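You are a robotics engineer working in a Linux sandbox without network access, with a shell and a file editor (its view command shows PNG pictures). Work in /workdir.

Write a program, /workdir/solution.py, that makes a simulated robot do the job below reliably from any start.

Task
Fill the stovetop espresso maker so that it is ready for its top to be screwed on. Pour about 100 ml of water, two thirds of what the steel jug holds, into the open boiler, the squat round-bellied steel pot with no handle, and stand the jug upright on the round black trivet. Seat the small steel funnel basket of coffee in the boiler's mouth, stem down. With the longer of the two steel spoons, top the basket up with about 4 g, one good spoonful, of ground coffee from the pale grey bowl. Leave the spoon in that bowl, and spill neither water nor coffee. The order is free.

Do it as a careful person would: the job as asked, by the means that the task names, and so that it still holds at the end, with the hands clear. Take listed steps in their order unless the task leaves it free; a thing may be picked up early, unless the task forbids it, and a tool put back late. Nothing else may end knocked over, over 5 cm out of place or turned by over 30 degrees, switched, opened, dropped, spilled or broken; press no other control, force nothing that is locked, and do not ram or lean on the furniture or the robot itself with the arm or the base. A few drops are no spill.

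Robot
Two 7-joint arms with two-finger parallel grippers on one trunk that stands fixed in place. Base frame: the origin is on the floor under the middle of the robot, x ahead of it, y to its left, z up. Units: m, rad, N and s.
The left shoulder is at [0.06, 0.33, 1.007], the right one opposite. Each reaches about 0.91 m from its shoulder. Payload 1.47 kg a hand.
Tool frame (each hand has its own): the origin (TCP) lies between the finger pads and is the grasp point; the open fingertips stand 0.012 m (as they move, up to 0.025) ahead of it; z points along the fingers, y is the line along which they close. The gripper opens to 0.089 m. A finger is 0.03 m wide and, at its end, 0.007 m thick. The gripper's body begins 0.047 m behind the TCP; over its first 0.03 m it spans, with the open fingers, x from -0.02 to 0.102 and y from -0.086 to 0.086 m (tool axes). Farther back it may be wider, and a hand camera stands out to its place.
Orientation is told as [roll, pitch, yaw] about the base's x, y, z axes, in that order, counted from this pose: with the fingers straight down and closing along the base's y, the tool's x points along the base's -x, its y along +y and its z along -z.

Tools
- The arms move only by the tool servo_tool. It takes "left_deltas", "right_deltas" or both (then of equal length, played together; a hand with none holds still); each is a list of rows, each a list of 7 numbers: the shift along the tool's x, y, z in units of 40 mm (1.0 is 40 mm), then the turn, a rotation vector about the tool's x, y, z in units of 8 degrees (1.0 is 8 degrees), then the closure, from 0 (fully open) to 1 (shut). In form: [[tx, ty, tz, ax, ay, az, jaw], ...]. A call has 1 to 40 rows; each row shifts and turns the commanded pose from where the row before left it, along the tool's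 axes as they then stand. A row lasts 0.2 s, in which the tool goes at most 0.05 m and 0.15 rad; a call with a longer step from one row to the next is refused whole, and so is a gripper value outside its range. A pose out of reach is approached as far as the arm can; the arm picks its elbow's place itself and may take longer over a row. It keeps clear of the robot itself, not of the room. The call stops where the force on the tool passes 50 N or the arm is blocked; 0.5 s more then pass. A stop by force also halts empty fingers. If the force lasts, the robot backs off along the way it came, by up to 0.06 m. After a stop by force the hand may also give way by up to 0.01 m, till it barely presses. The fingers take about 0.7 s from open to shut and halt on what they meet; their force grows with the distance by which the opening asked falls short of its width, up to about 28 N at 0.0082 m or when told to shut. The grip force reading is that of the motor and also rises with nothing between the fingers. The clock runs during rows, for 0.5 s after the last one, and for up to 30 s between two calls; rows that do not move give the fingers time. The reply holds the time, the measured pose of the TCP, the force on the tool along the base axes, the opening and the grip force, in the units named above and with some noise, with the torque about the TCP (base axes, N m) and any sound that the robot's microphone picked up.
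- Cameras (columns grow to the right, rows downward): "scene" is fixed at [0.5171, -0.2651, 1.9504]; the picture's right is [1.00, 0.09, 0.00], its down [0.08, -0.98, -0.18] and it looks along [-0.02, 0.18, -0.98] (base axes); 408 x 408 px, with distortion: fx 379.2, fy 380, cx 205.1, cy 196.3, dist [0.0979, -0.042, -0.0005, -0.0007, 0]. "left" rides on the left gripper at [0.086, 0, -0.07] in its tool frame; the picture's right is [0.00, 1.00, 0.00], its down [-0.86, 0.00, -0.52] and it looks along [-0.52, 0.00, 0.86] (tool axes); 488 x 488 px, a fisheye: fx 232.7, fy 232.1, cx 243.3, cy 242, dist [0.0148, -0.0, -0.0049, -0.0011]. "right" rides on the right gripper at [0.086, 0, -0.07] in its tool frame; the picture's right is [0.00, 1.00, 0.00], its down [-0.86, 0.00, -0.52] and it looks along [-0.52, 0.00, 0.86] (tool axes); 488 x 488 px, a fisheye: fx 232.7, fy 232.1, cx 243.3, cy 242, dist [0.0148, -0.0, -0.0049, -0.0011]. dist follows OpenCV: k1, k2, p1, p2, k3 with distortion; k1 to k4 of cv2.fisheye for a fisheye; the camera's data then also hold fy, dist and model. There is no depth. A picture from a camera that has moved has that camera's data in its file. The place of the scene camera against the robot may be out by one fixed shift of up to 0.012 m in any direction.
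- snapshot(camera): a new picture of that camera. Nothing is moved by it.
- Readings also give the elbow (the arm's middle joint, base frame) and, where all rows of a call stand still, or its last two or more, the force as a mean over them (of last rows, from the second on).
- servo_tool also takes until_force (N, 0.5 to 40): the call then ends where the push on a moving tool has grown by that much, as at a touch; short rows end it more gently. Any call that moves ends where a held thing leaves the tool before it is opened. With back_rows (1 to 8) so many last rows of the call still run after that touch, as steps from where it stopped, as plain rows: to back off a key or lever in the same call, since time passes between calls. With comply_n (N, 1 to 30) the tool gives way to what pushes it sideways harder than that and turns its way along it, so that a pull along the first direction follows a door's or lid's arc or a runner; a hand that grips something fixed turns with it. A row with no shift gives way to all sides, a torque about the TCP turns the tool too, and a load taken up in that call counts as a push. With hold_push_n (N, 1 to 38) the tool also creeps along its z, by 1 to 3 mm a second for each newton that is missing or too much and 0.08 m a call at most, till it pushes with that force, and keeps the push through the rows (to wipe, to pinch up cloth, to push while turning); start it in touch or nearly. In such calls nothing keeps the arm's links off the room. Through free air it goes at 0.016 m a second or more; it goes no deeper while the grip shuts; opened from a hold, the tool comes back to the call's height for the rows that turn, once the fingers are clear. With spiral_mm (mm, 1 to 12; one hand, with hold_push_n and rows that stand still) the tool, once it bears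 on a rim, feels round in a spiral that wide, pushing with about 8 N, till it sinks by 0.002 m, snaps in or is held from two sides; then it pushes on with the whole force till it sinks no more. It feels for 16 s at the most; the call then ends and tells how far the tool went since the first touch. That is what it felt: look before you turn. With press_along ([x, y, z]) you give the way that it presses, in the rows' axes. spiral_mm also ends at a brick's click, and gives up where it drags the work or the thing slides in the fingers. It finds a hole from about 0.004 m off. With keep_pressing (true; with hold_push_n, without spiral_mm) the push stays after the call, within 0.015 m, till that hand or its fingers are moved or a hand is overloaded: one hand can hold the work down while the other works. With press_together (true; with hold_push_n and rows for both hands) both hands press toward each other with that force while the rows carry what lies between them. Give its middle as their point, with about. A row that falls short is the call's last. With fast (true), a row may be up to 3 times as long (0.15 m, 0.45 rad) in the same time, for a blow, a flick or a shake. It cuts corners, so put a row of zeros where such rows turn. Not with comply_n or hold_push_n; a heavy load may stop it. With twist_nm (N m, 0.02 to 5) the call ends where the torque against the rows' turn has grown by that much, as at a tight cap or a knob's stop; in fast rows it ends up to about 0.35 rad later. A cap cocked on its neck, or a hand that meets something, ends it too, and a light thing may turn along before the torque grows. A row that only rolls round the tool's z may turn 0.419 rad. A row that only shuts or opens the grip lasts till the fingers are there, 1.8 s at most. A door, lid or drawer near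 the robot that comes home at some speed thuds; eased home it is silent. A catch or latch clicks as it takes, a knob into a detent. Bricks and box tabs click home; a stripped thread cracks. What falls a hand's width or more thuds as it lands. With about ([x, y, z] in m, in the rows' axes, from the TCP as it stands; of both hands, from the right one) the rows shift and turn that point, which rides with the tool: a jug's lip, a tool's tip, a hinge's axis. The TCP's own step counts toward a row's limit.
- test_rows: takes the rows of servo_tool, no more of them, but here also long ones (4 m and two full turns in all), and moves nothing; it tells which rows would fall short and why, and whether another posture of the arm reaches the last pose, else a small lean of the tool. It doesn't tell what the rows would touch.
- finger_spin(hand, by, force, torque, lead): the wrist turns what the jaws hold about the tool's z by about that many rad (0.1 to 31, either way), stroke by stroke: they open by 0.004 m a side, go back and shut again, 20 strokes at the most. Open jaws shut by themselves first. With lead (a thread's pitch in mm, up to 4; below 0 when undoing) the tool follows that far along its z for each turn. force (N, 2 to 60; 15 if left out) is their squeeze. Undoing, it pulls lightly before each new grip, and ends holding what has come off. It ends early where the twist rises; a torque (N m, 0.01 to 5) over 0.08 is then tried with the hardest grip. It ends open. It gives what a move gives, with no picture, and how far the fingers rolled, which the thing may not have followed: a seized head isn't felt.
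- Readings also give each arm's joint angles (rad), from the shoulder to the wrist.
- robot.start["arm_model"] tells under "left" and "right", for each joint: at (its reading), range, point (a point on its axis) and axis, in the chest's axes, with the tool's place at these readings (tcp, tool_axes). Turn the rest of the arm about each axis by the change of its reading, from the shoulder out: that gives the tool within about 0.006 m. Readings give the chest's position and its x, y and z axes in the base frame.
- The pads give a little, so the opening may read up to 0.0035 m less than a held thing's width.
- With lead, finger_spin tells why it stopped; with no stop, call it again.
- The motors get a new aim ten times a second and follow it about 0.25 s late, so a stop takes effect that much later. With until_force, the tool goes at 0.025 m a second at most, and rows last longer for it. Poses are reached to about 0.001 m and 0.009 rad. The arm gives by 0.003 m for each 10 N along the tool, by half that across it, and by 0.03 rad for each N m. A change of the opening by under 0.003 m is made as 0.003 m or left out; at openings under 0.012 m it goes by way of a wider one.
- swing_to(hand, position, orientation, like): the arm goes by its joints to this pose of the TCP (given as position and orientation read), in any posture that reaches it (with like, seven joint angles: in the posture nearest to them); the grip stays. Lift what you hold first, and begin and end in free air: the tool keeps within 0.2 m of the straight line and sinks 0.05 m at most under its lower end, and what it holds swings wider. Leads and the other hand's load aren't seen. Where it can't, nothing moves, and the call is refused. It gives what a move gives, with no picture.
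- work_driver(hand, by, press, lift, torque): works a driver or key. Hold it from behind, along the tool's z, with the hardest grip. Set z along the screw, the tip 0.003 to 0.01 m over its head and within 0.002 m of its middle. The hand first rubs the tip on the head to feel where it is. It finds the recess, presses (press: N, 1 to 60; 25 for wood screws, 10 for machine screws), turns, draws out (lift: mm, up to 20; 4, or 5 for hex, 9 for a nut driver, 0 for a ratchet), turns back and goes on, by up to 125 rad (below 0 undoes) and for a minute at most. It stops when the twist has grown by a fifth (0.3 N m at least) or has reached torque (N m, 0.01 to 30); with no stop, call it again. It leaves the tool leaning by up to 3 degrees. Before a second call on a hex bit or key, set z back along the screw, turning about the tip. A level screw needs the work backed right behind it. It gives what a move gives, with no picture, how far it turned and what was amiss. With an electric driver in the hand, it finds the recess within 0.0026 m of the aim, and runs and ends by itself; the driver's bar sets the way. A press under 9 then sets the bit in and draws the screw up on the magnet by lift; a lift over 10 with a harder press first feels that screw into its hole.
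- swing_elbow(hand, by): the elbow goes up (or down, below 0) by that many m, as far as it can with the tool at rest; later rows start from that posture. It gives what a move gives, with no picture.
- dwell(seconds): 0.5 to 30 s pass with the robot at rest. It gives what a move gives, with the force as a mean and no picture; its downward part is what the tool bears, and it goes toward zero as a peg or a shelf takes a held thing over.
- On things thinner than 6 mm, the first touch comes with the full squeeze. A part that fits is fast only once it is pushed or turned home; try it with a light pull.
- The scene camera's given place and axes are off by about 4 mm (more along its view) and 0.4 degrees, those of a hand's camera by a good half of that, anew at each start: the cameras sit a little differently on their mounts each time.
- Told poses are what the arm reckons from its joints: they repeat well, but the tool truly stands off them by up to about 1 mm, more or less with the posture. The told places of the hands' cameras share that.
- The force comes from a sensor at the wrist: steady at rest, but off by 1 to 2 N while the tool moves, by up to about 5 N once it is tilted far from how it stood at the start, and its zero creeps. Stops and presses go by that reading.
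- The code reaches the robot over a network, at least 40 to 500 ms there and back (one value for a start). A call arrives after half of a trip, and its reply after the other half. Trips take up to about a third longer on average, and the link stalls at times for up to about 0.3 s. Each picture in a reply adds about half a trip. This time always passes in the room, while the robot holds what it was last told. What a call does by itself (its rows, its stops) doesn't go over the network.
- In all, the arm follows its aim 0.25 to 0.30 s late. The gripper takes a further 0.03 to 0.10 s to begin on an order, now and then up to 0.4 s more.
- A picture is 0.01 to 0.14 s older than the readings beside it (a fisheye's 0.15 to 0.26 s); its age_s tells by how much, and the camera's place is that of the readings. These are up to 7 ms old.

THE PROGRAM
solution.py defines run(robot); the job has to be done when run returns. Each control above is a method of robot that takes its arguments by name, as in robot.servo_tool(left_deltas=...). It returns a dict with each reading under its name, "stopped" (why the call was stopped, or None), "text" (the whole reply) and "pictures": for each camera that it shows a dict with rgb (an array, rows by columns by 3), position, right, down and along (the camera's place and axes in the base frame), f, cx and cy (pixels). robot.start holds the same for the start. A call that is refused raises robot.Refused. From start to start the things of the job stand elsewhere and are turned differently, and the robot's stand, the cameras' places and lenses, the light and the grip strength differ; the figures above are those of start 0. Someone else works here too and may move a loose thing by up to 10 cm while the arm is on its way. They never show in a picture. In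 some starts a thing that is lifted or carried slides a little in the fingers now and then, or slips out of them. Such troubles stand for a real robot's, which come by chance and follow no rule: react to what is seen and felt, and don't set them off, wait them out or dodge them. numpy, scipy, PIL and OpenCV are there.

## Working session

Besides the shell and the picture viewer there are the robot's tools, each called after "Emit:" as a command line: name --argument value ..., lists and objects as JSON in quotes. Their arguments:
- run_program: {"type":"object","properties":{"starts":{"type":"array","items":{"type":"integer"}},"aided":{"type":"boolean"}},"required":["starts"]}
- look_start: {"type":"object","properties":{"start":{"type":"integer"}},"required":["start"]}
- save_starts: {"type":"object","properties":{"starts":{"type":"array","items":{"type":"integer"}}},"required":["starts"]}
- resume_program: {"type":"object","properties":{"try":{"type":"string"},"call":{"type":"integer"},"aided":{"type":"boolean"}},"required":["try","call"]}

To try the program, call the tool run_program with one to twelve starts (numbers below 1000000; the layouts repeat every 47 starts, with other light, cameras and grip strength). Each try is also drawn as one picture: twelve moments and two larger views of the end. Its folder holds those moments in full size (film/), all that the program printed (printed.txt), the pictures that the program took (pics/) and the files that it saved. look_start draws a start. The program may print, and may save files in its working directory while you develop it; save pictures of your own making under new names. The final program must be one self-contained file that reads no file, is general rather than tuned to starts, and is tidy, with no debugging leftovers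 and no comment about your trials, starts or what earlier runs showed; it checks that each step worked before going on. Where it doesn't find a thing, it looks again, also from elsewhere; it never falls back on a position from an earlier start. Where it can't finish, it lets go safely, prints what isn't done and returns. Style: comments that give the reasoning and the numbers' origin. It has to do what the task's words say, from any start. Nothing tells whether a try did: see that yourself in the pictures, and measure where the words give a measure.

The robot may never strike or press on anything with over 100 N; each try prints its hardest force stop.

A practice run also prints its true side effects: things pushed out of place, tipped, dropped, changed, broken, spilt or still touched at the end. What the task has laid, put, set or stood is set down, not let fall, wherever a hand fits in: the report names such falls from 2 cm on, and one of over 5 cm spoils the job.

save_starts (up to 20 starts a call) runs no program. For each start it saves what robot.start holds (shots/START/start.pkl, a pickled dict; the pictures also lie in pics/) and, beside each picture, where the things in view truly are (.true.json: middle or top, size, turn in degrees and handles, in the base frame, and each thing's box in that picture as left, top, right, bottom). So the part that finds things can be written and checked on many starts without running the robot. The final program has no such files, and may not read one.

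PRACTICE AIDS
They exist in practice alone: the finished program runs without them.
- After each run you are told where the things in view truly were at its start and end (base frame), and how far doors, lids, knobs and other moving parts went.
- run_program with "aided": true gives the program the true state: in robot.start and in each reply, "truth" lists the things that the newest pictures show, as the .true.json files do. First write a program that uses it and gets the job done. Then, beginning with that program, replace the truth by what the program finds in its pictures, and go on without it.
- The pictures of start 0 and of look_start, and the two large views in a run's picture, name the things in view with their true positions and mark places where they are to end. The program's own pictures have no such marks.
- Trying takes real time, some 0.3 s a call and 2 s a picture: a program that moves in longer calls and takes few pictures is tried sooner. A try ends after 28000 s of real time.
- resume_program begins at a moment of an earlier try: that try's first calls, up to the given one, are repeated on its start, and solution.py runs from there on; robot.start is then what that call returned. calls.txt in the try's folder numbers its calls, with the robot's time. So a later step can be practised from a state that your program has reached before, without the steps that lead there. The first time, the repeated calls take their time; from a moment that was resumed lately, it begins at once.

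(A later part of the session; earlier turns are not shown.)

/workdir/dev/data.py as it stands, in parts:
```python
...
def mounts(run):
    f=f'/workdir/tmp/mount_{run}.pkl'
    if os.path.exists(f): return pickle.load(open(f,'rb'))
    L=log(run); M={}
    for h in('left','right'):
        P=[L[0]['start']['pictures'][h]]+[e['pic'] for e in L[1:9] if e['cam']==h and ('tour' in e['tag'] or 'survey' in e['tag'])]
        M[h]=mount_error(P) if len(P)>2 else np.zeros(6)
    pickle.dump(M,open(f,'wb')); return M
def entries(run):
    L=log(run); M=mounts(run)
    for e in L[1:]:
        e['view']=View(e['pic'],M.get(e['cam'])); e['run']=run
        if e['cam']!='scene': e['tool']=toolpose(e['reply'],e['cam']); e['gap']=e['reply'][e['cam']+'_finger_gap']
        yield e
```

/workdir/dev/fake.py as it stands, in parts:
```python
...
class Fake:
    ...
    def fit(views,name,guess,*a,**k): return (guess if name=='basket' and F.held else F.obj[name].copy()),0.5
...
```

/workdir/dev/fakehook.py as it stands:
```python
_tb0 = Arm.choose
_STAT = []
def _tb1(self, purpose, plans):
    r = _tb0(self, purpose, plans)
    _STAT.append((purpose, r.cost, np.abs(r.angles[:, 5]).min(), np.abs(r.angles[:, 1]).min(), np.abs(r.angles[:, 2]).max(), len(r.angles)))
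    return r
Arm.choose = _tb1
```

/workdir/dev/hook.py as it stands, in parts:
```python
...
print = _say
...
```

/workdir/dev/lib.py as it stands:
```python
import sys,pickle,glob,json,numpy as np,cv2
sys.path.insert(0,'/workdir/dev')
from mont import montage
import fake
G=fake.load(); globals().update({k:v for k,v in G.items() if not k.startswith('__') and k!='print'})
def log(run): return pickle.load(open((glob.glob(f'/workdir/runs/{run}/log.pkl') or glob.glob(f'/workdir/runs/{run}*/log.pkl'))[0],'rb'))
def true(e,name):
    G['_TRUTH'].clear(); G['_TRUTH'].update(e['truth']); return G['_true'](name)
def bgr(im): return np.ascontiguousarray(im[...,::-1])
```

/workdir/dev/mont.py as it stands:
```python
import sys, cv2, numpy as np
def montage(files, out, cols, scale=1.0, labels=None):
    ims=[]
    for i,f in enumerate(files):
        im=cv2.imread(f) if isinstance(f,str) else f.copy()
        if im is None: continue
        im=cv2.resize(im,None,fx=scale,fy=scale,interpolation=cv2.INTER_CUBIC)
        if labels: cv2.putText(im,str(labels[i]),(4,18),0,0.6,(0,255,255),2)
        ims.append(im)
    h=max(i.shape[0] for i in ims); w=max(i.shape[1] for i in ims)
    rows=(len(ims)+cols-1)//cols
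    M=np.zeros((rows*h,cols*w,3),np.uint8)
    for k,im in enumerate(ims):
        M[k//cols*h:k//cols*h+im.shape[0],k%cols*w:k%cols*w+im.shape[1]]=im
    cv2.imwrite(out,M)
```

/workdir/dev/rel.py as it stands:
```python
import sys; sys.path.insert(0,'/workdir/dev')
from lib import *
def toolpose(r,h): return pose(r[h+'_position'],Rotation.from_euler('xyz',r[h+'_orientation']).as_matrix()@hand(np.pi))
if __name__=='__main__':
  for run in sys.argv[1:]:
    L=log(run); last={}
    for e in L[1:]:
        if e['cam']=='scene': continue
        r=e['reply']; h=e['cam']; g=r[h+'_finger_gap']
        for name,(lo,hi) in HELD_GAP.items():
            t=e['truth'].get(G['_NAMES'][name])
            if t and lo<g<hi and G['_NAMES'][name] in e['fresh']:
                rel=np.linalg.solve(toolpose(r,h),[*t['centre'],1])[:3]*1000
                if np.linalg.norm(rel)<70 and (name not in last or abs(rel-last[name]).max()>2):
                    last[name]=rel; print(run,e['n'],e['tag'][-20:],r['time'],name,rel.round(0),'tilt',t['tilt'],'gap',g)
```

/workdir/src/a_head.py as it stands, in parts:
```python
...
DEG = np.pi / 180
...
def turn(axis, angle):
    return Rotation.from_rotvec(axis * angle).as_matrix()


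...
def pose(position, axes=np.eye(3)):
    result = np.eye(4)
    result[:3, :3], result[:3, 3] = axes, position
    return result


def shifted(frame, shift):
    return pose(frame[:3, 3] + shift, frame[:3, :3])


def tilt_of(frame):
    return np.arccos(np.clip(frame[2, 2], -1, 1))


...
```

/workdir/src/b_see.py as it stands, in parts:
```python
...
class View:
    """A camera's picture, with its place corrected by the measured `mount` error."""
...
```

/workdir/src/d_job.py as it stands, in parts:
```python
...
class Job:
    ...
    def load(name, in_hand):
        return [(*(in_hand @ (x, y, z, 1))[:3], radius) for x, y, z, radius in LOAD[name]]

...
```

View /workdir/tmp/m.png

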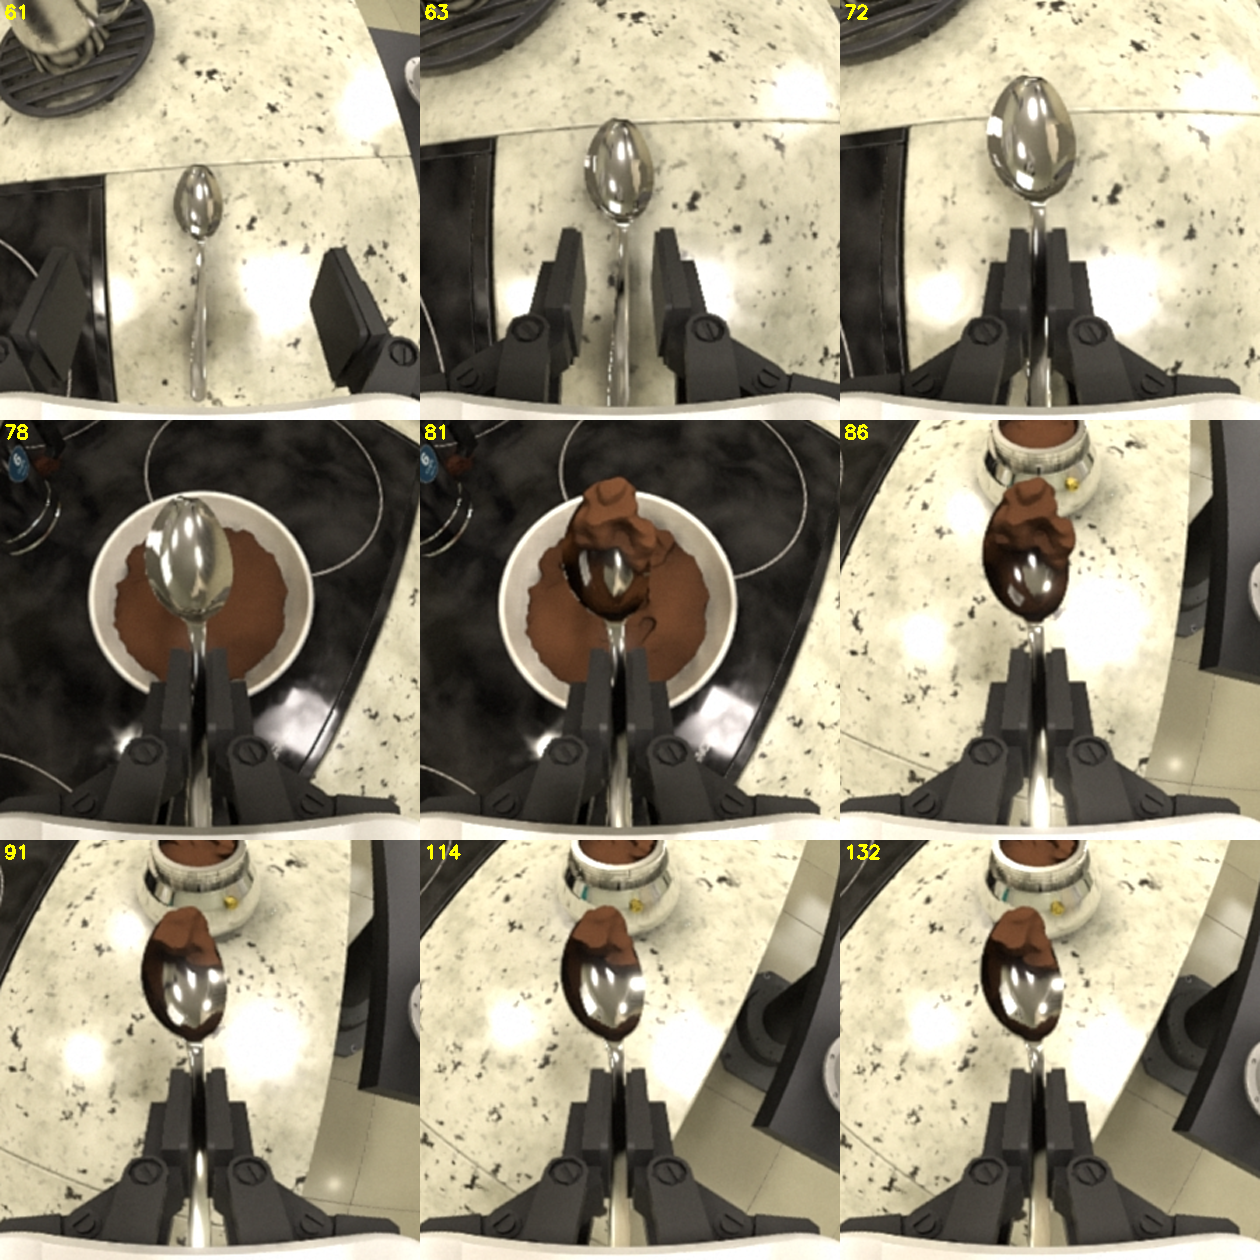

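```bash
cd /workdir; ls runs | cut -d_ -f1 | uniq -c | tail -25 | tr '\n' ' '; grep -h -E 'inspect .* spoon' runs/0[56]*/out.txt | grep -E 'take_spoon' | sed -E 's/.*spoon \(([0-9.]+)\).*gap ([0-9.]+).*tilt [0-9.]+\/([0-9]+)/\3 \2 \1/' | sort -n | awk '{printf "%s; ", $0}'; echo; for d in runs/05* runs/06*; do [ -f $d/out.txt ] && echo $(basename $d) $(grep -E 'inspect .* spoon' $d/out.txt | sed -E 's/.*tilt [0-9.]+\/([0-9]+)/\1/' | tr '\n' ' ') ; done | awk 'NF>1' | tail -60
```

```text
      1 040       1 041       1 042       1 043       1 044       4 045       1 046       1 047       1 048       1 049       1 050       1 051       5 052       1 053       5 054       2 055      12 056       1 057       1 058       6 059       1 060       1 061       1 062      12 063       1 064 0 0.0071 0.46; 2 0.0068 0.47; 4 0.007 0.44; 4 0.0071 0.42; 4 0.0072 0.47; 10 0.0075 0.41; 10 0.0077 0.42; 12 0.0072 0.43; 13 0.0068 0.41; 17 0.0068 0.44; 17 0.0069 0.43; 17 0.007 0.42; 
051_start21 12 12 13 18 18 25 26 26 26 28
054_start10 4 4 3 4 4 3
054_start24 3 2 2 2 2 7
054_start25 6 7 6 6 6 6
054_start8 8 4 3 6 5 4
054_start9 3 3 3 4 4 1
056_start14 3 5 45 5 4 5 5
056_start15 1 1 40 1 1 0 0
056_start16 8 8 41 7 7 7 6
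056_start18 0 1
056_start19 7 7 41 8 8 8 8
056_start20 5 3 40 2 2 1 1
056_start23 6 6 42 6 6 5 5
056_start26 2 2 40 1 1 1 1
056_start27 3 3 40 3 3 2 2
056_start28 3 3 40 3 2 2 2
056_start30 6 6 41 5 5 4 5
059_start14 4 3 42 3 3 6
059_start20 5 3 40 3 3 2
059_start24 17
059_start26 2 2 40 1 1 1
059_start28 2 2 40
059_start30 2 1 40 1 1 1
063_start18 4 4 4 3 2 3 3
063_start19 4 3 3 4 4 3 4
063_start29 10 10 9 9 9 7 8
063_start31 13 13 13 13 13 14 14
063_start32 17 17 17 17 16 23 23
063_start33 17 17 17 17 17 17 17
063_start34 12 12 12 12 12 13 12
063_start35 10 10 10 9 9 7 7
063_start36 4 4 3 3 2 5 5
063_start38 2 2 1 1 1 2 2
063_start39 0 0 1 1 1 4 4
064_start37 17 17 20 24 23 28 29 31 32
```

```bash
cd /workdir; cat dev/data.py | head -40; python - <<'E'
import pickle,glob,re
for d in sorted(glob.glob('runs/05[4-9]*')+glob.glob('runs/06[3-4]*')):
    try: L=pickle.load(open(d+'/log.pkl','rb'))
    except Exception: continue
    s=[]
    for e in L:
        if e['tag']=='start' or 'spoon' not in e['fresh']: continue
        t=e['truth']['spoon']
        k={'move_spoon/lift_spoon/approach':'m','take_spoon/lift_spoon/approach':'a'}.get(e['tag'], 'i' if e.get('in_hand',[0])[0]=='spoon' else 's' if 'survey' in e['tag'] else '')
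        if k and (not s or s[-1]!=k+str(t['tilt'])): s.append(k+str(t['tilt']))
    print(d[5:],' '.join(s[:9]))
E
```

```text
import sys,os; sys.path.insert(0,'/workdir/dev')
from lib import *
from rel import toolpose
def mounts(run):
    f=f'/workdir/tmp/mount_{run}.pkl'
    if os.path.exists(f): return pickle.load(open(f,'rb'))
    L=log(run); M={}
    for h in('left','right'):
        P=[L[0]['start']['pictures'][h]]+[e['pic'] for e in L[1:9] if e['cam']==h and ('tour' in e['tag'] or 'survey' in e['tag'])]
        M[h]=mount_error(P) if len(P)>2 else np.zeros(6)
    pickle.dump(M,open(f,'wb')); return M
def entries(run):
    L=log(run); M=mounts(run)
    for e in L[1:]:
        e['view']=View(e['pic'],M.get(e['cam'])); e['run']=run
        if e['cam']!='scene': e['tool']=toolpose(e['reply'],e['cam']); e['gap']=e['reply'][e['cam']+'_finger_gap']
        yield e
054_start10 s0 m0 a0 i4 i3 i4 i3
054_start24 s0 a0 i3 i2 i7
054_start25 s0 m0 a0 i6 i7 i6
054_start8 s0 m0 m17 s17 m17 a14 i8 i4 i3
054_start9 s0 m0 a0 i3 i4 i1
055_start47025 s0
055_start9 s0
056_start14 s0 a0 i3 i5 i45 i5 i4 i5
056_start15 s0 a0 i1 i40 i1 i0
056_start16 s0 a0 i8 i41 i7 i6
056_start18 s0 m0 s0 i0 s1 i1 s1
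056_start19 s0 m0 a0 s14 a14 s14 a14 s14 a14
056_start20 s0 m0 a4 i5 i3 i40 i2 i1
056_start23 s0 m0 a6 i6 i42 i6 i5
056_start26 s0 a0 i2 i40 i1
056_start27 s0 m0 a4 i3 i40 i3 i2
056_start28 s0 m0 a2 i3 i40 i3 i2
056_start29 s0
056_start30 s0 a0 i6 i41 i5 i4 i5
057_start29 
058_start29 
059_start14 s0 a0 i4 i3 i42 i3 i6
059_start20 s0 m0 a4 i5 i3 i40 i3 i2
059_start24 s0 m0 m4 s4 m4 a17 i17
059_start26 s0 a0 i2 i40 i1
059_start28 s0 m0 a1 i2 i40
059_start30 s0 a0 i2 i1 i40 i1
063_start18 s0 m0 a0 i4 i3 i2 i3
063_start19 s0 m0 a4 i4 i3 i4 i3 i4
063_start29 s0 m0 a11 i10 i9 i7 i8
063_start31 s0 m0 s4 m4 a14 i13 i14
063_start32 s0 m0 s14 m14 a17 i17 i16 i23
063_start33 s0 m0 m17 s17 m17 a17 i17
063_start34 s0 m0 a14 i12 i13 i12
063_start35 s0 m0 a4 i10 i9 i7
063_start36 s0 m0 a0 s4 a4 i4 i3 i2 i5
063_start37 s0 a0 a14 s14 m14 s17 m17 s17 m17
063_start38 s0 a0 i2 i1 i2
063_start39 s0 m0 a0 i0 i1 i4
064_start37 s14 m14 a17 i17 i20 i24 i23 s26 s27
```

```bash
cd /workdir; cat > tmp/roll1.py <<'E'
import sys; sys.path.insert(0,'dev')
from data import *
out=[]
for d in sorted(glob.glob('runs/051*')+glob.glob('runs/05[4-9]*')+glob.glob('runs/06[3-4]*')):
    run=d[5:]
    try: E=list(entries(run))
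    except Exception as x: continue
    for e in E:
        if e.get('in_hand',[0])[0]=='spoon' and 'spoon' in e['fresh']:
            F=e['tool']@e['in_hand'][2]
            if tilt_of(F)<2*DEG and e['gap']>0.005:
                out.append(dict(run=run,n=e['n'],tag=e['tag'],pic=e['pic'],mount=mounts(run)[e['cam']],tool=e['tool'],F=F,truth=e['truth']['spoon'],gap=e['gap']))
pickle.dump(out,open('tmp/rolls.pkl','wb')); print(len(out))
E
python -W ignore tmp/roll1.py; python - <<'E'
import pickle
o=pickle.load(open('/workdir/tmp/rolls.pkl','rb')); print(o[0]['truth']); 
E
```

```text
187
{'name': 'spoon', 'centre': [0.599, -0.135, 0.949], 'size': [0.189, 0.039, 0.018], 'yaw': -91.0, 'tilt': 4, 'foot_top_z': [0.939, 0.96], 'handles': [[0.599, -0.108, 0.949]]}
```

```bash
cd /workdir; cat > tmp/roll2.py <<'E'
import sys; sys.path.insert(0,'dev')
from lib import *
O=pickle.load(open('tmp/rolls.pkl','rb'))
R=[]
for o in O:
    if 'heaped' in o['tag'] or 'tip_in' in o['tag']: continue
    v=View(o['pic'],o['mount']); F=o['F']
    piv=F@pose((-0.06,0,0.001))
    f,s=fit([v],'spoon',F,(0.002,0.001,0.001,12*DEG,2*DEG,2*DEG),piv,count=600)
    rel=np.linalg.solve(F,f); r=Rotation.from_matrix(rel[:3,:3]).as_euler('xyz')/DEG
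    R.append((o['run'],o['n'],o['truth']['tilt'],r,rel[:3,3]*1000,s))
last=None
for run,n,t,r,p,s in R:
    if run!=last: print('\n'+run,end=' '); last=run
    print(f'| {t}: {r[0]:.0f},{r[1]:.0f},{r[2]:.0f} ({s:.2f})',end=' ')
E
python -W ignore tmp/roll2.py
```

```text
054_start10 | 4: 2,0,-0 (0.46) | 4: 5,1,-0 (0.33) | 3: -2,-0,0 (0.34) 
054_start24 | 3: 1,1,0 (0.50) | 2: -9,1,1 (0.36) | 2: 1,2,1 (0.35) 
054_start25 | 6: 7,1,-0 (0.51) | 7: 13,2,-0 (0.38) | 6: 8,2,0 (0.49) | 6: 11,1,-0 (0.37) 
054_start8 | 8: -12,0,0 (0.44) | 4: -10,-1,0 (0.36) | 4: -12,0,2 (0.37) 
054_start9 | 3: 6,0,-0 (0.51) | 3: 1,1,-0 (0.33) | 1: -4,-1,-0 (0.34) 
056_start14 | 3: -3,1,0 (0.46) | 5: 1,1,0 (0.37) | 5: -14,1,1 (0.38) | 5: -3,2,0 (0.38) 
056_start15 | 1: 2,2,0 (0.43) | 1: 2,-0,0 (0.30) | 0: -6,1,0 (0.41) | 0: -2,-1,1 (0.37) 
056_start16 | 8: 6,-0,0 (0.47) | 8: 4,-1,1 (0.33) | 7: 11,-1,-0 (0.45) | 6: 5,-1,0 (0.36) 
056_start18 | 0: -8,-1,0 (0.44) | 1: -8,-0,1 (0.44) 
056_start19 | 7: -15,0,-1 (0.41) | 7: -11,0,-2 (0.31) | 8: -11,-1,-1 (0.47) | 8: -14,-1,-2 (0.32) 
056_start20 | 5: 4,-0,0 (0.48) | 3: 3,-0,0 (0.33) | 1: -8,-0,0 (0.46) | 1: 5,1,-1 (0.33) 
056_start23 | 6: 3,2,1 (0.49) | 6: 3,-0,0 (0.41) | 5: 5,1,0 (0.49) | 5: 3,-0,0 (0.35) 
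056_start26 | 2: -1,-1,0 (0.46) | 2: 0,-0,0 (0.34) | 1: -1,-0,0 (0.40) | 1: 5,0,-0 (0.34) 
056_start27 | 3: -10,1,-0 (0.49) | 3: -5,1,-1 (0.41) | 2: -1,1,-1 (0.51) | 2: -10,1,-0 (0.38) 
056_start28 | 3: 4,-0,-1 (0.40) | 3: 1,-3,-1 (0.44) | 2: -1,-1,-1 (0.47) | 2: 1,-1,-1 (0.41) 
056_start30 | 6: 4,-1,0 (0.44) | 6: 0,1,1 (0.38) | 4: 10,-1,-0 (0.51) | 5: 2,-2,0 (0.40) 
059_start14 | 4: -1,0,0 (0.46) | 3: 6,1,-0 (0.38) | 3: 9,-2,-1 (0.35) | 3: 7,-2,-0 (0.35) | 6: 17,1,-0 (0.48) 
059_start20 | 5: 4,-1,1 (0.50) | 3: -2,2,1 (0.32) | 3: -2,1,1 (0.36) | 3: -2,2,1 (0.37) | 2: 4,0,-0 (0.43) 
059_start24 | 17: 15,-0,2 (0.49) 
059_start26 | 2: -0,-1,0 (0.43) | 2: -1,-1,0 (0.34) | 1: -9,-3,-0 (0.38) | 1: -9,-3,-0 (0.38) | 1: -14,-3,0 (0.46) 
059_start28 | 2: -0,-2,-1 (0.52) | 2: -1,-2,-1 (0.44) 
059_start30 | 2: 15,2,1 (0.46) | 1: 1,-1,0 (0.46) | 1: 3,-1,0 (0.38) | 1: 2,-2,0 (0.39) | 1: 1,-0,0 (0.49) 
063_start18 | 4: -1,1,0 (0.42) | 4: -1,1,0 (0.42) | 4: 2,1,0 (0.34) | 3: 6,2,1 (0.39) | 3: -1,1,1 (0.31) 
063_start19 | 4: 7,2,-0 (0.44) | 3: 7,2,-0 (0.44) | 3: 0,2,1 (0.27) | 3: 4,-0,0 (0.39) | 4: -7,-1,1 (0.30) 
063_start29 | 10: 15,0,2 (0.46) | 10: 17,0,2 (0.45) | 9: 10,-0,1 (0.36) | 7: 5,2,0 (0.43) | 8: 5,5,0 (0.27) 
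063_start31 | 13: -9,3,-2 (0.42) | 13: -10,2,-2 (0.42) | 13: -10,1,-2 (0.37) | 14: -14,2,-2 (0.48) | 14: 17,2,3 (0.33) 
063_start32 | 17: 16,-1,2 (0.47) | 17: 16,-0,2 (0.47) | 17: 13,-0,2 (0.44) | 23: 23,1,2 (0.49) | 23: 18,0,3 (0.45) 
063_start33 | 17: 18,-0,1 (0.47) | 17: 18,-0,1 (0.48) | 17: 14,0,2 (0.40) | 17: 18,-0,1 (0.48) | 17: 17,-1,1 (0.39) 
063_start34 | 12: -14,-0,-1 (0.45) | 12: -13,0,-1 (0.45) | 12: 19,-3,4 (0.34) | 13: -19,1,-2 (0.49) | 12: 21,2,5 (0.32) 
063_start35 | 10: 11,1,1 (0.44) | 10: 11,1,1 (0.45) | 10: 10,0,2 (0.35) | 7: 8,-1,1 (0.43) | 7: 6,1,1 (0.32) 
063_start36 | 4: 3,-1,1 (0.48) | 4: 3,-0,1 (0.47) | 3: -1,0,1 (0.36) | 5: -0,4,1 (0.38) | 5: -0,4,1 (0.36) 
063_start38 | 2: -2,-1,0 (0.46) | 2: -2,-1,0 (0.46) | 1: -1,-1,0 (0.45) | 2: -0,-0,0 (0.51) | 2: -2,-1,0 (0.46) 
063_start39 | 0: -13,-0,1 (0.48) | 0: -13,-0,1 (0.48) | 1: 2,1,0 (0.33) | 4: 3,3,1 (0.43) | 4: 2,3,1 (0.31) 
```

```bash
cd /workdir; cat > tmp/roll3.py <<'E'
import sys; sys.path.insert(0,'dev')
from lib import *
O=pickle.load(open('tmp/rolls.pkl','rb'))
R=[]
slope=float(sys.argv[1]); sy=float(sys.argv[2])
for o in O:
    if 'heaped' in o['tag']: continue
    v=View(o['pic'],o['mount']); F=o['F']
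    # the neck lies in the middle between the pads
    H=np.linalg.solve(o['tool'],F); 
    piv=F@pose((-0.06,0,0.001),turn(Y,-slope*DEG))
    f,s=fit([v],'spoon',F,(0.002,sy,0.001,12*DEG,1.5*DEG,0.3*DEG),piv,count=400)
    rel=np.linalg.solve(F,f); r=Rotation.from_matrix(rel[:3,:3]).as_euler('xyz')/DEG
    R.append((o['run'],o['n'],o['truth']['tilt'],r,H,s,o['tag']))
last=None
for run,n,t,r,H,s,tag in R:
    if run!=last: print('\n'+run,f'[{H[1,3]*1000:.1f} {(H@(-0.06,0,0,1))[1]*1000:.1f}]',end=' '); last=run
    print(f'| {t}: {r[0]:.0f}{"c" if "tip_in" in tag else ""}',end=' ')
e=np.array([abs(r[0])-t for run,n,t,r,H,s,tag in R if 'tip_in' not in tag]); print('\n',e.mean(),e.std(),np.percentile(abs(e),[50,90,100]))
E
python -W ignore tmp/roll3.py 9 0.0003
```

```text
054_start10 [-0.1 -0.0] | 4: -1 | 4: 2 | 3: -3c | 4: 3c | 3: 0 
054_start24 [1.1 1.8] | 3: 1 | 2: -1 | 2: 5c | 2: 5c | 2: 2 
054_start25 [1.8 2.3] | 6: 1 | 7: 1 | 6: 2c | 6: 1c | 6: 1 | 6: 1 
054_start8 [4.2 2.6] | 8: -4 | 4: 2 | 6: -7c | 4: -2 
054_start9 [-0.1 0.1] | 3: -2 | 3: -1 | 3: -3c | 4: -4c | 1: -1 
056_start14 [-0.0 0.1] | 3: -4 | 5: -4 | 5: -4c | 4: -1c | 5: -6 | 5: -7 
056_start15 [0.3 0.2] | 1: -2 | 1: 1 | 1: 5c | 1: -3c | 0: -3 | 0: 0 
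056_start16 [-0.4 -0.1] | 8: -2 | 8: 0 | 7: -4c | 7: -1c | 7: 1 | 6: 19 
056_start18 [-1.6 -1.6] | 0: 13 | 1: 12 
056_start19 [-0.2 -0.0] | 7: -10 | 7: -11 | 8: -8c | 8: -9c | 8: -11 | 8: -12 
056_start20 [-0.8 -0.4] | 5: -2 | 3: -1 | 2: -6c | 2: -3c | 1: -3 | 1: -2 
056_start23 [0.0 0.0] | 6: 4 | 6: 1 | 6: 4c | 6: 10c | 5: 2 | 5: -0 
056_start26 [-0.1 -0.2] | 2: 0 | 2: -0 | 1: -6c | 1: -0c | 1: -2 | 1: 2 
056_start27 [0.7 1.1] | 3: -4 | 3: -2 | 3: 4c | 3: -1c | 2: -2 | 2: -2 
056_start28 [-0.8 -0.5] | 3: -2 | 3: -3 | 3: -6c | 2: -5c | 2: -8 | 2: -5 
056_start30 [-0.4 -0.4] | 6: -4 | 6: -3 | 5: -4c | 5: -2c | 4: -2 | 5: -2 
059_start14 [-0.2 -0.3] | 4: -2 | 3: -2 | 3: -6 | 3: -6 | 6: -5 
059_start20 [-0.1 -0.2] | 5: 0 | 3: -3 | 3: -3 | 3: -3 | 2: -4 
059_start24 [-0.0 0.1] | 17: 13 
059_start26 [0.2 0.2] | 2: 1 | 2: 2 | 1: 1 | 1: 1 | 1: 2 
059_start28 [1.1 1.2] | 2: -2 | 2: -3 
059_start30 [0.5 0.4] | 2: 1 | 1: -1 | 1: -1 | 1: -1 | 1: -1 
063_start18 [0.0 0.0] | 4: -1 | 4: -1 | 4: 1 | 3: 4c | 2: 5c | 3: 4 | 3: 3 
063_start19 [0.1 0.1] | 4: 2 | 3: 2 | 3: 3 | 4: 2c | 4: -2c | 3: 2 | 4: 3 
063_start29 [-0.3 -0.3] | 10: 11 | 10: 10 | 9: 9 | 9: 7c | 9: 10c | 7: 2 | 8: 4 
063_start31 [0.2 0.2] | 13: -11 | 13: -12 | 13: -15 | 13: -14c | 13: -13c | 14: -13 | 14: 14 
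063_start32 [0.2 0.2] | 17: 12 | 17: 13 | 17: 12 | 17: 9c | 16: 12c | 23: 19 | 23: 18 
063_start33 [0.2 0.1] | 17: 10 | 17: 10 | 17: 10 | 17: 8c | 17: 10c | 17: 11 | 17: 10 
063_start34 [0.9 0.6] | 12: -12 | 12: -11 | 12: 22 | 12: -6c | 12: -12c | 13: -15 | 12: 25 
063_start35 [-0.2 -0.4] | 10: 8 | 10: 7 | 10: 10 | 9: 4c | 9: 10c | 7: 4 | 7: 5 
063_start36 [-0.1 -0.6] | 4: -1 | 4: -1 | 3: -2 | 3: 0c | 2: -6c | 5: -4 | 5: -2 
063_start38 [-0.4 -0.4] | 2: -1 | 2: -1 | 1: -1 | 1: -1c | 1: 7c | 2: 1 | 2: -2 
063_start39 [0.0 0.0] | 0: -2 | 0: -2 | 1: 0 | 1: -1c | 1: -1c | 4: 2 | 4: 3 
 -0.8551034760925048 3.5847688565408595 [ 1.8603  5.5713 12.8457]
```

```bash
cd /workdir; grep -H -o 'the spoon is not in the fingers (opening [0-9.]*' runs/0[4-6]*/out.txt | sed 's/runs\///; s/\/out.txt:the spoon is not in the fingers (opening//' | tr '\n' ';'; echo; cat tmp/st.py; cat tmp/st2.py; sed -n 1,80p dev/fake.py
```

```text
050_start21 0.000;051_start21 0.002;054_start8 0.000;056_start19 0.000;056_start19 0.000;056_start19 0.000;063_start33 0.000;063_start37 0.002;063_start37 0.002;063_start37 0.000;063_start37 0.000;064_start37 0.002;
import sys; sys.path.insert(0,'/workdir/dev')
import fake,pickle,numpy as np
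G=fake.load(open('/workdir/dev/fakehook.py').read())
k=int(sys.argv[1]); R={}
for n in [i for i in range(40) if i!=11][k::2]:
    G['_STAT'].clear(); F,out=fake.trial(G,n); R[n]=(list(G['_STAT']),out,F.t)
pickle.dump(R,open(f'/workdir/tmp/st{k}.pkl','wb'))
import pickle,numpy as np
R={}
for k in (0,1): R.update(pickle.load(open(f'/workdir/tmp/st{k}.pkl','rb')))
P={}
for n,(S,out,t) in sorted(R.items()):
    for s in S: P.setdefault(s[0],[]).append((n,*s[1:]))
    bad=sorted({l for l in out.split('\n') if 'Setback' in l and 'raise' not in l or 'Error' in l or 'not done' in l.lower()})
    if bad: print(n,bad)
for p,v in P.items():
    v=np.array(v); print(f'{p:24s} n={len(v):3d} cost med {np.median(v[:,1]):.2f} p90 {np.percentile(v[:,1],90):.2f} max {v[:,1].max():.2f} | q6<.15: {sorted(set(v[v[:,2]<.15,0].astype(int).tolist()))} <.3: {(v[:,2]<.3).sum()} | q2<.15 {(v[:,3]<.15).sum()} q3>1.2 {(v[:,4]>1.2).sum()}')
print('turns',sum(o.count('] turn_jug') for _,o,_ in R.values()),'moves',sum(o.count('] move_spoon') for _,o,_ in R.values()),'time',np.mean([t for *_,t in R.values()]))
"""kinematic stand-in for the robot, to test the planning offline"""
import sys,pickle,json,copy,io,contextlib,time,numpy as np
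from scipy.spatial.transform import Rotation as Rot
def load(extra=''):
    G={'_LOUD':True}; src=''.join(open(f'/workdir/src/{f}.py').read() for f in('a_head','b_see','c_arm','d_job'))+open('/workdir/dev/hook.py').read()+extra
    exec(compile(src,'prog','exec'),G); return G
def truths(s):
    T={}
    for c in('scene','left','right'):
        for t in json.load(open(f'/workdir/shots/{s}/pics/000_{c}.true.json'))['things']: T.setdefault(t['name'],t)
    return T
class Refused(Exception): pass
class Fake:
    fake=True; Refused=Refused
    def __init__(s,G,n,rng=None):
        s.G=G; s.rng=rng or np.random.default_rng(n); s.start=pickle.load(open(f'/workdir/shots/{n}/start.pkl','rb')); s.T=truths(n); s.t=0
        G['_TRUTH'].clear(); G['_TRUTH'].update(s.T)
        s.obj={k:G['_true'](k) for k in G['_NAMES']}
        if rng is not None:
            for tries in range(100):
                k=rng.choice(list(s.obj)); P=s.obj[k].copy(); P[:3,3]+=rng.uniform(.04,.1)*G['heading'](rng.uniform(0,7))
                if k in('jug','spoon'): P[:3,:3]=G['turn'](G['Z'],rng.uniform(0,7))
                if P[0,3]>0.3 and all(np.linalg.norm(P[:2,3]+o*P[:2,0]-Q[:2,3]-o2*Q[:2,0])>r+r2+0.03 for j,Q in s.obj.items() if j!=k for o,r,_ in G['BULK'][k] for o2,r2,_ in G['BULK'][j]):
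                    s.obj[k]=P; s.moved=k; break
        s.arm={h:G['Arm'](s,h) for h in('left','right')}; s.q={h:s.arm[h].rest.copy() for h in s.arm}; s.gap={h:0.0888 for h in s.arm}; s.held={}; s.water=150; s.scooped=False; s.log=[]; s.cmd={h:s.pose(h) for h in s.arm}
    def pose(s,h): return s.arm[h].chain(s.q[h][None])[0][0]
    def reply(s,stopped=None):
        r=dict(stopped=stopped,time=round(s.t,1),text='')
        for h in s.arm:
            P=s.pose(h); r[h+'_position']=P[:3,3]; r[h+'_orientation']=Rot.from_matrix(P[:3,:3]@np.diag([-1,1,-1])).as_euler('xyz'); r[h+'_joint angles']=s.q[h].copy(); r[h+'_finger_gap']=s.gap[h]
            f=0
            if h in s.held:
                k,rel=s.held[h]; s.obj[k]=P@rel
                if k=='jug':
                    tilt=np.degrees(np.arccos(np.clip(s.obj[k][2,2],-1,1))); s.water=min(s.water,np.interp(tilt,s.G['TILTS'],s.G['KEPT_ML'])); f=-(2.21+s.water*0.00981)
                if k=='basket': f=-0.55
                if k=='spoon' and s.obj[k][2,3]<0.96 and np.linalg.norm(s.obj[k][:2,3]-s.obj['bowl'][:2,3])<0.04: s.scooped=True
                if abs(P[2,3]+0.0015-getattr(s,'floor',0))<0.0005: f+=3.3
            r[h+'_mean force']=r[h+'_contact_force']=[0,0,f]
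        return r
    def servo_tool(s,until_force=None,**kw):
        h='left' if 'left_deltas' in kw else 'right'; A=s.arm[h]; stopped=None; s.rest=False
        rows=kw[h+'_deltas']; assert 1<=len(rows)<=40
        for row in rows:
            assert np.linalg.norm(row[:3])*0.04<=0.05 and np.linalg.norm(row[3:6])*np.radians(8)<=0.15,row
            C=s.cmd[h]@s.G['pose'](np.array(row[:3])*0.04,Rot.from_rotvec(np.array(row[3:6])*np.radians(8)).as_matrix()); s.t+=0.2
            if until_force:
                k,rel=s.held.get(h,[None,None]); low=min((C@(x,0,0.025,1))[2] for x in(-.015,.015))
                if k=='jug': floor=C[2,3]-(C@rel)[2,3]+(1.038 if np.linalg.norm(C[:2,3]-s.obj['trivet'][:2,3])<.08 else 1.02)
                elif k=='basket': floor=0.9975 if C[2,2]>-0.5 else 0.99
                else: floor=C[2,3]-low+0.912
                if C[2,3]<floor: C[2,3]=floor; stopped='as much as was asked'; s.floor=floor
            s.cmd[h]=C; s.q[h]=np.clip(A.follow(s.q[h][None],C[None],4)[0],A.low,A.high)
            g=0.0888*(1-row[6])
            if h in s.held:
                if g>s.gap[h]:
                    s.reply(); k=s.held.pop(h)[0]; s.gap[h]=g
                    if k=='basket' and np.linalg.norm(s.obj[k][:2,3]-s.obj['boiler'][:2,3])<0.02:
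                        t=np.radians(s.rng.uniform(18,27)) if C[2,2]>-0.5 else 0; b=s.rng.uniform(0,7); G=s.G
                        s.obj[k]=G['pose'](np.r_[s.obj['boiler'][:2,3],0.981]+np.sin(t)*(0.034*G['Z']+0.013*G['heading'](b)),G['turn'](G['Z'],b)@G['turn'](G['Y'],t))
            else:
                s.gap[h]=g
                for k,w,off in(('jug',0.08,0),('basket',0.0665 if C[2,2]<-0.5 else 0.0596,0),('spoon',0.007,-0.06)):
                    if g<w and np.linalg.norm((s.obj[k]@(off,0,0,1))[:3]-C[:3,3])<(0.06 if k=='jug' else 0.04): 
                        if k=='spoon': s.obj[k]=min((s.G['skewed'](s.obj[k],a) for a in range(-40,41)),key=lambda P:abs(P[:3,0]@C[:3,1]))
                        s.held[h]=(k,np.linalg.solve(C,s.obj[k])); s.gap[h]=w; break
            s.reply()
            if stopped: break
        s.t+=0.9
        return s.reply(stopped)
    def swing_to(s,hand,position,orientation,like):
        s.t+=1+abs(np.array(like)-s.q[hand]).max()/0.75; s.q[hand]=np.array(like); s.cmd[hand]=s.pose(hand); return s.reply()
    def test_rows(s,**kw):
        rows=np.array(list(kw.values())[0]); assert len(rows)<=40 and np.linalg.norm(rows[:,:3],axis=1).sum()*0.04<4 and np.linalg.norm(rows[:,3:6],axis=1).sum()*8<720
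        return {'every row is in reach':True,'text':''}
    def dwell(s,seconds): s.t+=seconds+0.5; return s.reply()
    def snapshot(s,camera): s.t+=0.5; s.pics=getattr(s,'pics',0)+1; return dict(pictures=s.start['pictures'])
def trial(G,n,rng=None,verbose=False):
    F=Fake(G,n,rng); G['_LOG'].clear(); G['_OUT'].clear()
    def locate(views,name,guess,reach,free,trust):
```

```bash
cd /workdir; cat > tmp/roll4.py <<'E'
import sys; sys.path.insert(0,'dev')
from lib import *
O=pickle.load(open('tmp/rolls.pkl','rb'))
seen=set(); P=[]
for o in O:
    if o['run'] in seen or o['run']=='056_start18': continue
    seen.add(o['run'])
    H=np.linalg.solve(o['tool'],o['F'])
    # centre the neck between the pads, in line
    yaw=np.arcsin(H[1,0]); F=o['F']@pose((-0.06,0,0))@pose((0,0,0),turn(Z,-yaw*np.sign(H[1,1])))@pose((0.06,0,0)); H=np.linalg.solve(o['tool'],F)
    F=shifted(F,-(H@(-0.06,0,0,1))[1]*o['tool'][:3,1])
    P.append((o,View(o['pic'],o['mount']),F))
P.sort(key=lambda p:p[0]['truth']['tilt'])
print('truth      ',' '.join(f"{p[0]['truth']['tilt']:3d}" for p in P))
k=int(sys.argv[1])
for slope,sy,syaw in [(9,0.0003,0.3),(9,0.001,0.3),(9,0.001,0.1),(6,0.001,0.2),(12,0.001,0.2),(9,0.0006,0.6)][k::2]:
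    R=[];S=[]
    for o,v,F in P:
        piv=F@pose((-0.06,0,0.001),turn(Y,-slope*DEG))
        f,s=fit([v],'spoon',F,(0.002,sy,0.001,12*DEG,1.5*DEG,syaw*DEG),piv,count=600)
        R.append(Rotation.from_matrix((np.linalg.solve(piv,f@np.linalg.solve(F,piv)))[:3,:3]).as_rotvec()[0]/DEG); S.append(s)
    e=np.abs(R)-[p[0]['truth']['tilt'] for p in P]
    print(f'{slope:2d} {sy*1000:.1f} {syaw:.1f} ',' '.join(f'{r:3.0f}' for r in R),f'| {e.mean():.1f} {e.std():.1f} min {min(S):.2f}')
E
export OMP_NUM_THREADS=1; python -W ignore tmp/roll4.py 0 & python -W ignore tmp/roll4.py 1; wait
```

```text
truth         0   1   2   2   2   2   2   3   3   3   3   3   4   4   4   4   4   5   5   6   6   6   7   8   8  10  10  12  13  17  17  17
 9 1.0 0.3   -1   1   1   1  -3   4  -0   3   1  -0  -4  -0   2   1  -0   2   4   4   4   3   3   3 -10 -10   5  13  10 -11 -10  14  14  13 | -1.2 2.1 min 0.40
 6 1.0 0.2   -2   1   1   1  -4  11  -0   4   1  -0  -5   0   2   1  -0   3   4   5   4   3   5   4 -13 -13   6  16  11 -14 -15  16  17  16 | 0.3 2.9 min 0.40
 9 0.6 0.6   -1  -0   1   1  -4   6  -1  -1   1  -3  -5   1   2  -1  -1   3   2   3   2   1   3   2 -11 -14   3  13  11 -13 -13  14  14  13 | -0.9 2.7 min 0.40
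truth         0   1   2   2   2   2   2   3   3   3   3   3   4   4   4   4   4   5   5   6   6   6   7   8   8  10  10  12  13  17  17  17
 9 0.3 0.3   -2  -2   0   0  -5  -1  -1  -1  -1  -4  -4   1  -0  -1  -0   2  -0   2  -0  -5   3  -2 -10 -15  -0  12   9 -15 -12  13  13   9 | -1.5 3.1 min 0.39
 9 1.0 0.1   -1   1   1   1  -4   2   0   4   0   0  -3   0   1   1  -0   2   4   4   4   2   3   3 -11 -10   5  13  10 -11 -10  14  14  12 | -1.3 2.0 min 0.40
12 1.0 0.2   -1   0   1   1  -3   3   0   3   0  -0  -3  -0   1   1  -0   1   3   3   3   2   3   3  -9  -8   4  11   7  -8  -8  11  11   9 | -2.2 2.3 min 0.40
```

```bash
cd /workdir; sed -n 80,140p dev/fake.py; cat dev/fakehook.py; cp src/d_job.py dev/d_job_v7.py
```

```text
    def locate(views,name,guess,reach,free,trust):
        P=F.obj[name].copy()
        return G['pose']((*P[:2,3],guess[2,3]),G['turn'](G['Z'],G['bearing_of'](P[:,0])) if name in('jug','spoon') else np.eye(3)),0.5
    def fit(views,name,guess,*a,**k): return (guess if name=='basket' and F.held else F.obj[name].copy()),0.5
    G['locate']=locate; G['fit']=fit; G['mount_error']=lambda p: np.zeros(6); G['_LOUD']=False; G['has_its_colours']=lambda *a: True
    G['Job'].heaped=lambda self: F.scooped and not self.tipped
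    for f in G.get('_FAKE',[]): f(F)
    with contextlib.redirect_stdout(io.StringIO()): G['run'](F)
    out='\n'.join(G['_OUT'])
    if verbose: print('\n'.join(l for l in out.split('\n') if not l.startswith(('  find','  inspect'))))
    return F,out
if __name__=='__main__':
    G=load(open('/workdir/dev/fakehook.py').read() if __import__('os').path.exists('/workdir/dev/fakehook.py') else '')
    a=sys.argv[1:]; seed=None
    if a and a[0].startswith('seed'): seed=int(a.pop(0)[4:])
    ids=[int(x) for x in a] or [i for i in range(40) if i!=11]
    for n in ids:
        t=time.time(); F,out=trial(G,n,None if seed is None else np.random.default_rng(seed*100+n),verbose=len(ids)==1)
        bad=sorted({l for l in out.split('\n') if 'Setback' in l and 'raise' not in l or 'Error' in l or 'not done' in l.lower() or 'again' in l})
        costs=[l.split('plan ')[1].split(' q ')[0] for l in out.split('\n') if '   plan ' in l and float(l.split('cost ')[1].split()[0])>2.2]
        print(n,getattr(F,'moved',''),f'robot {F.t:.0f}s pics {F.pics} cpu {time.time()-t:.0f}s turns {out.count("] turn_jug")} moves {out.count("] move_spoon")}',bad,costs,flush=True)
_tb0 = Arm.choose
_STAT = []
def _tb1(self, purpose, plans):
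    r = _tb0(self, purpose, plans)
    _STAT.append((purpose, r.cost, np.abs(r.angles[:, 5]).min(), np.abs(r.angles[:, 1]).min(), np.abs(r.angles[:, 2]).max(), len(r.angles)))
    return r
Arm.choose = _tb1
```

```bash
cd /workdir; for d in runs/056* runs/059* runs/063*; do echo $(basename $d) $(grep -E 'inspect .* spoon' $d/out.txt | sed -E 's/.*err (\[[^]]*\]).*/\1/; s/ +/ /g; s/\.[0-9]?//g' | uniq | tr '\n' ' ') ; done | awk 'NF>1' | cut -c1-150
```

```text
056_start14 [-2 0 -1 ] [-0 -0 -0] [-1 1 -0] [-0 0 -1] [-1 -0 -1] [-0 0 -1]
056_start15 [ 1 -0 -0] [-0 0 0 ] [0 0 0 ] [ 0 0 -0] [-0 0 -0] [0 0 0 ] [0 0 0]
056_start16 [-0 0 0] [ 0 -0 -0] [-0 -0 -0] [-0 0 -0]
056_start18 [-0 -0 0] [ 0 -1 0]
056_start19 [-0 0 -3] [-1 0 -4] [-1 0 -3] [-0 -0 -3] [-0 0 -2]
056_start20 [-0 0 -0] [-0 -0 -1 ] [-1 -0 -0] [-0 -0 -1] [-1 -0 -1] [-0 0 -1] [-0 -0 -0]
056_start23 [ 0 0 -1] [-0 0 -2 ] [-0 1 -2] [-0 0 -2] [-0 0 -1] [-0 -0 -1] [ 0 0 -2]
056_start26 [ 0 0 -0] [-0 -0 -0] [0 0 0] [ 0 -0 -0] [-0 -0 -0] [0 1 0]
056_start27 [ 0 0 -3 ] [-0 1 -3 ] [-0 1 -2 ] [-0 0 -2] [-0 1 -2 ] [ 0 0 -3] [-0 1 -2]
056_start28 [-4 -1 -3] [-4 0 -3] [-4 -0 -4] [-4 0 -3] [-4 -0 -3]
056_start30 [ 1 -0 2 ] [2 0 1] [0 0 1 ] [ 1 -0 1]
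059_start14 [-1 -0 -0] [-0 0 -0] [-0 -0 -0]
059_start20 [-0 -0 -0] [ 0 -0 -0] [-0 -0 -1] [ 0 -0 -0]
059_start24 [0 0 0]
059_start26 [0 0 0] [-0 0 1 ] [ 0 0 -0] [-0 0 0]
059_start28 [-3 1 -1] [-4 1 -1] [-4 0 -2]
059_start30 [-0 0 0] [-0 0 -0] [ 0 0 -0] [ 0 -0 -0]
063_start18 [ 0 0 -2 ] [ 1 0 -2] [ 0 0 -2 ] [ 1 0 -1]
063_start19 [-0 0 -3] [ 0 0 -3] [-0 1 -4 ] [-0 0 -3] [-1 0 -3] [-1 1 -3]
063_start29 [ 0 0 -1] [ 0 0 -0] [ 0 0 -2] [ 0 0 -1] [1 0 2] [ 3 -0 3]
063_start31 [ 0 0 -1] [-0 -0 -1] [ 0 -0 -1] [ 0 -0 -0] [-0 -0 -1] [-0 -1 -0]
063_start32 [1 1 1] [1 1 0] [1 1 1] [1 0 0] [0 1 0] [1 1 1]
063_start33 [ 1 0 -1] [ 2 0 -1 ] [ 2 -0 -0] [ 2 0 -1] [ 1 0 -1] [ 1 0 -0]
063_start34 [-1 -0 -1] [-0 -0 -2 ] [-0 -0 -2] [-0 -0 -1] [-0 -0 -2] [-0 -0 -1]
063_start35 [ 0 -0 -2] [-0 0 -3 ] [ 0 0 -2] [ 0 -0 -2] [ 1 -1 -3 ] [ 2 -0 -3 ]
063_start36 [ 0 -0 -0] [-0 -0 -1 ] [-0 -0 -0] [ 0 -0 -0] [ 1 -0 -0] [ 0 -0 -0]
063_start38 [-1 -0 -1 ] [-0 -0 -0] [-1 0 -0] [-1 -0 -1] [-1 -0 -0]
063_start39 [ 0 0 -2] [ 0 0 -3] [-0 0 -2] [ 0 -0 -2] [ 1 0 -2] [ 0 0 -2]
```

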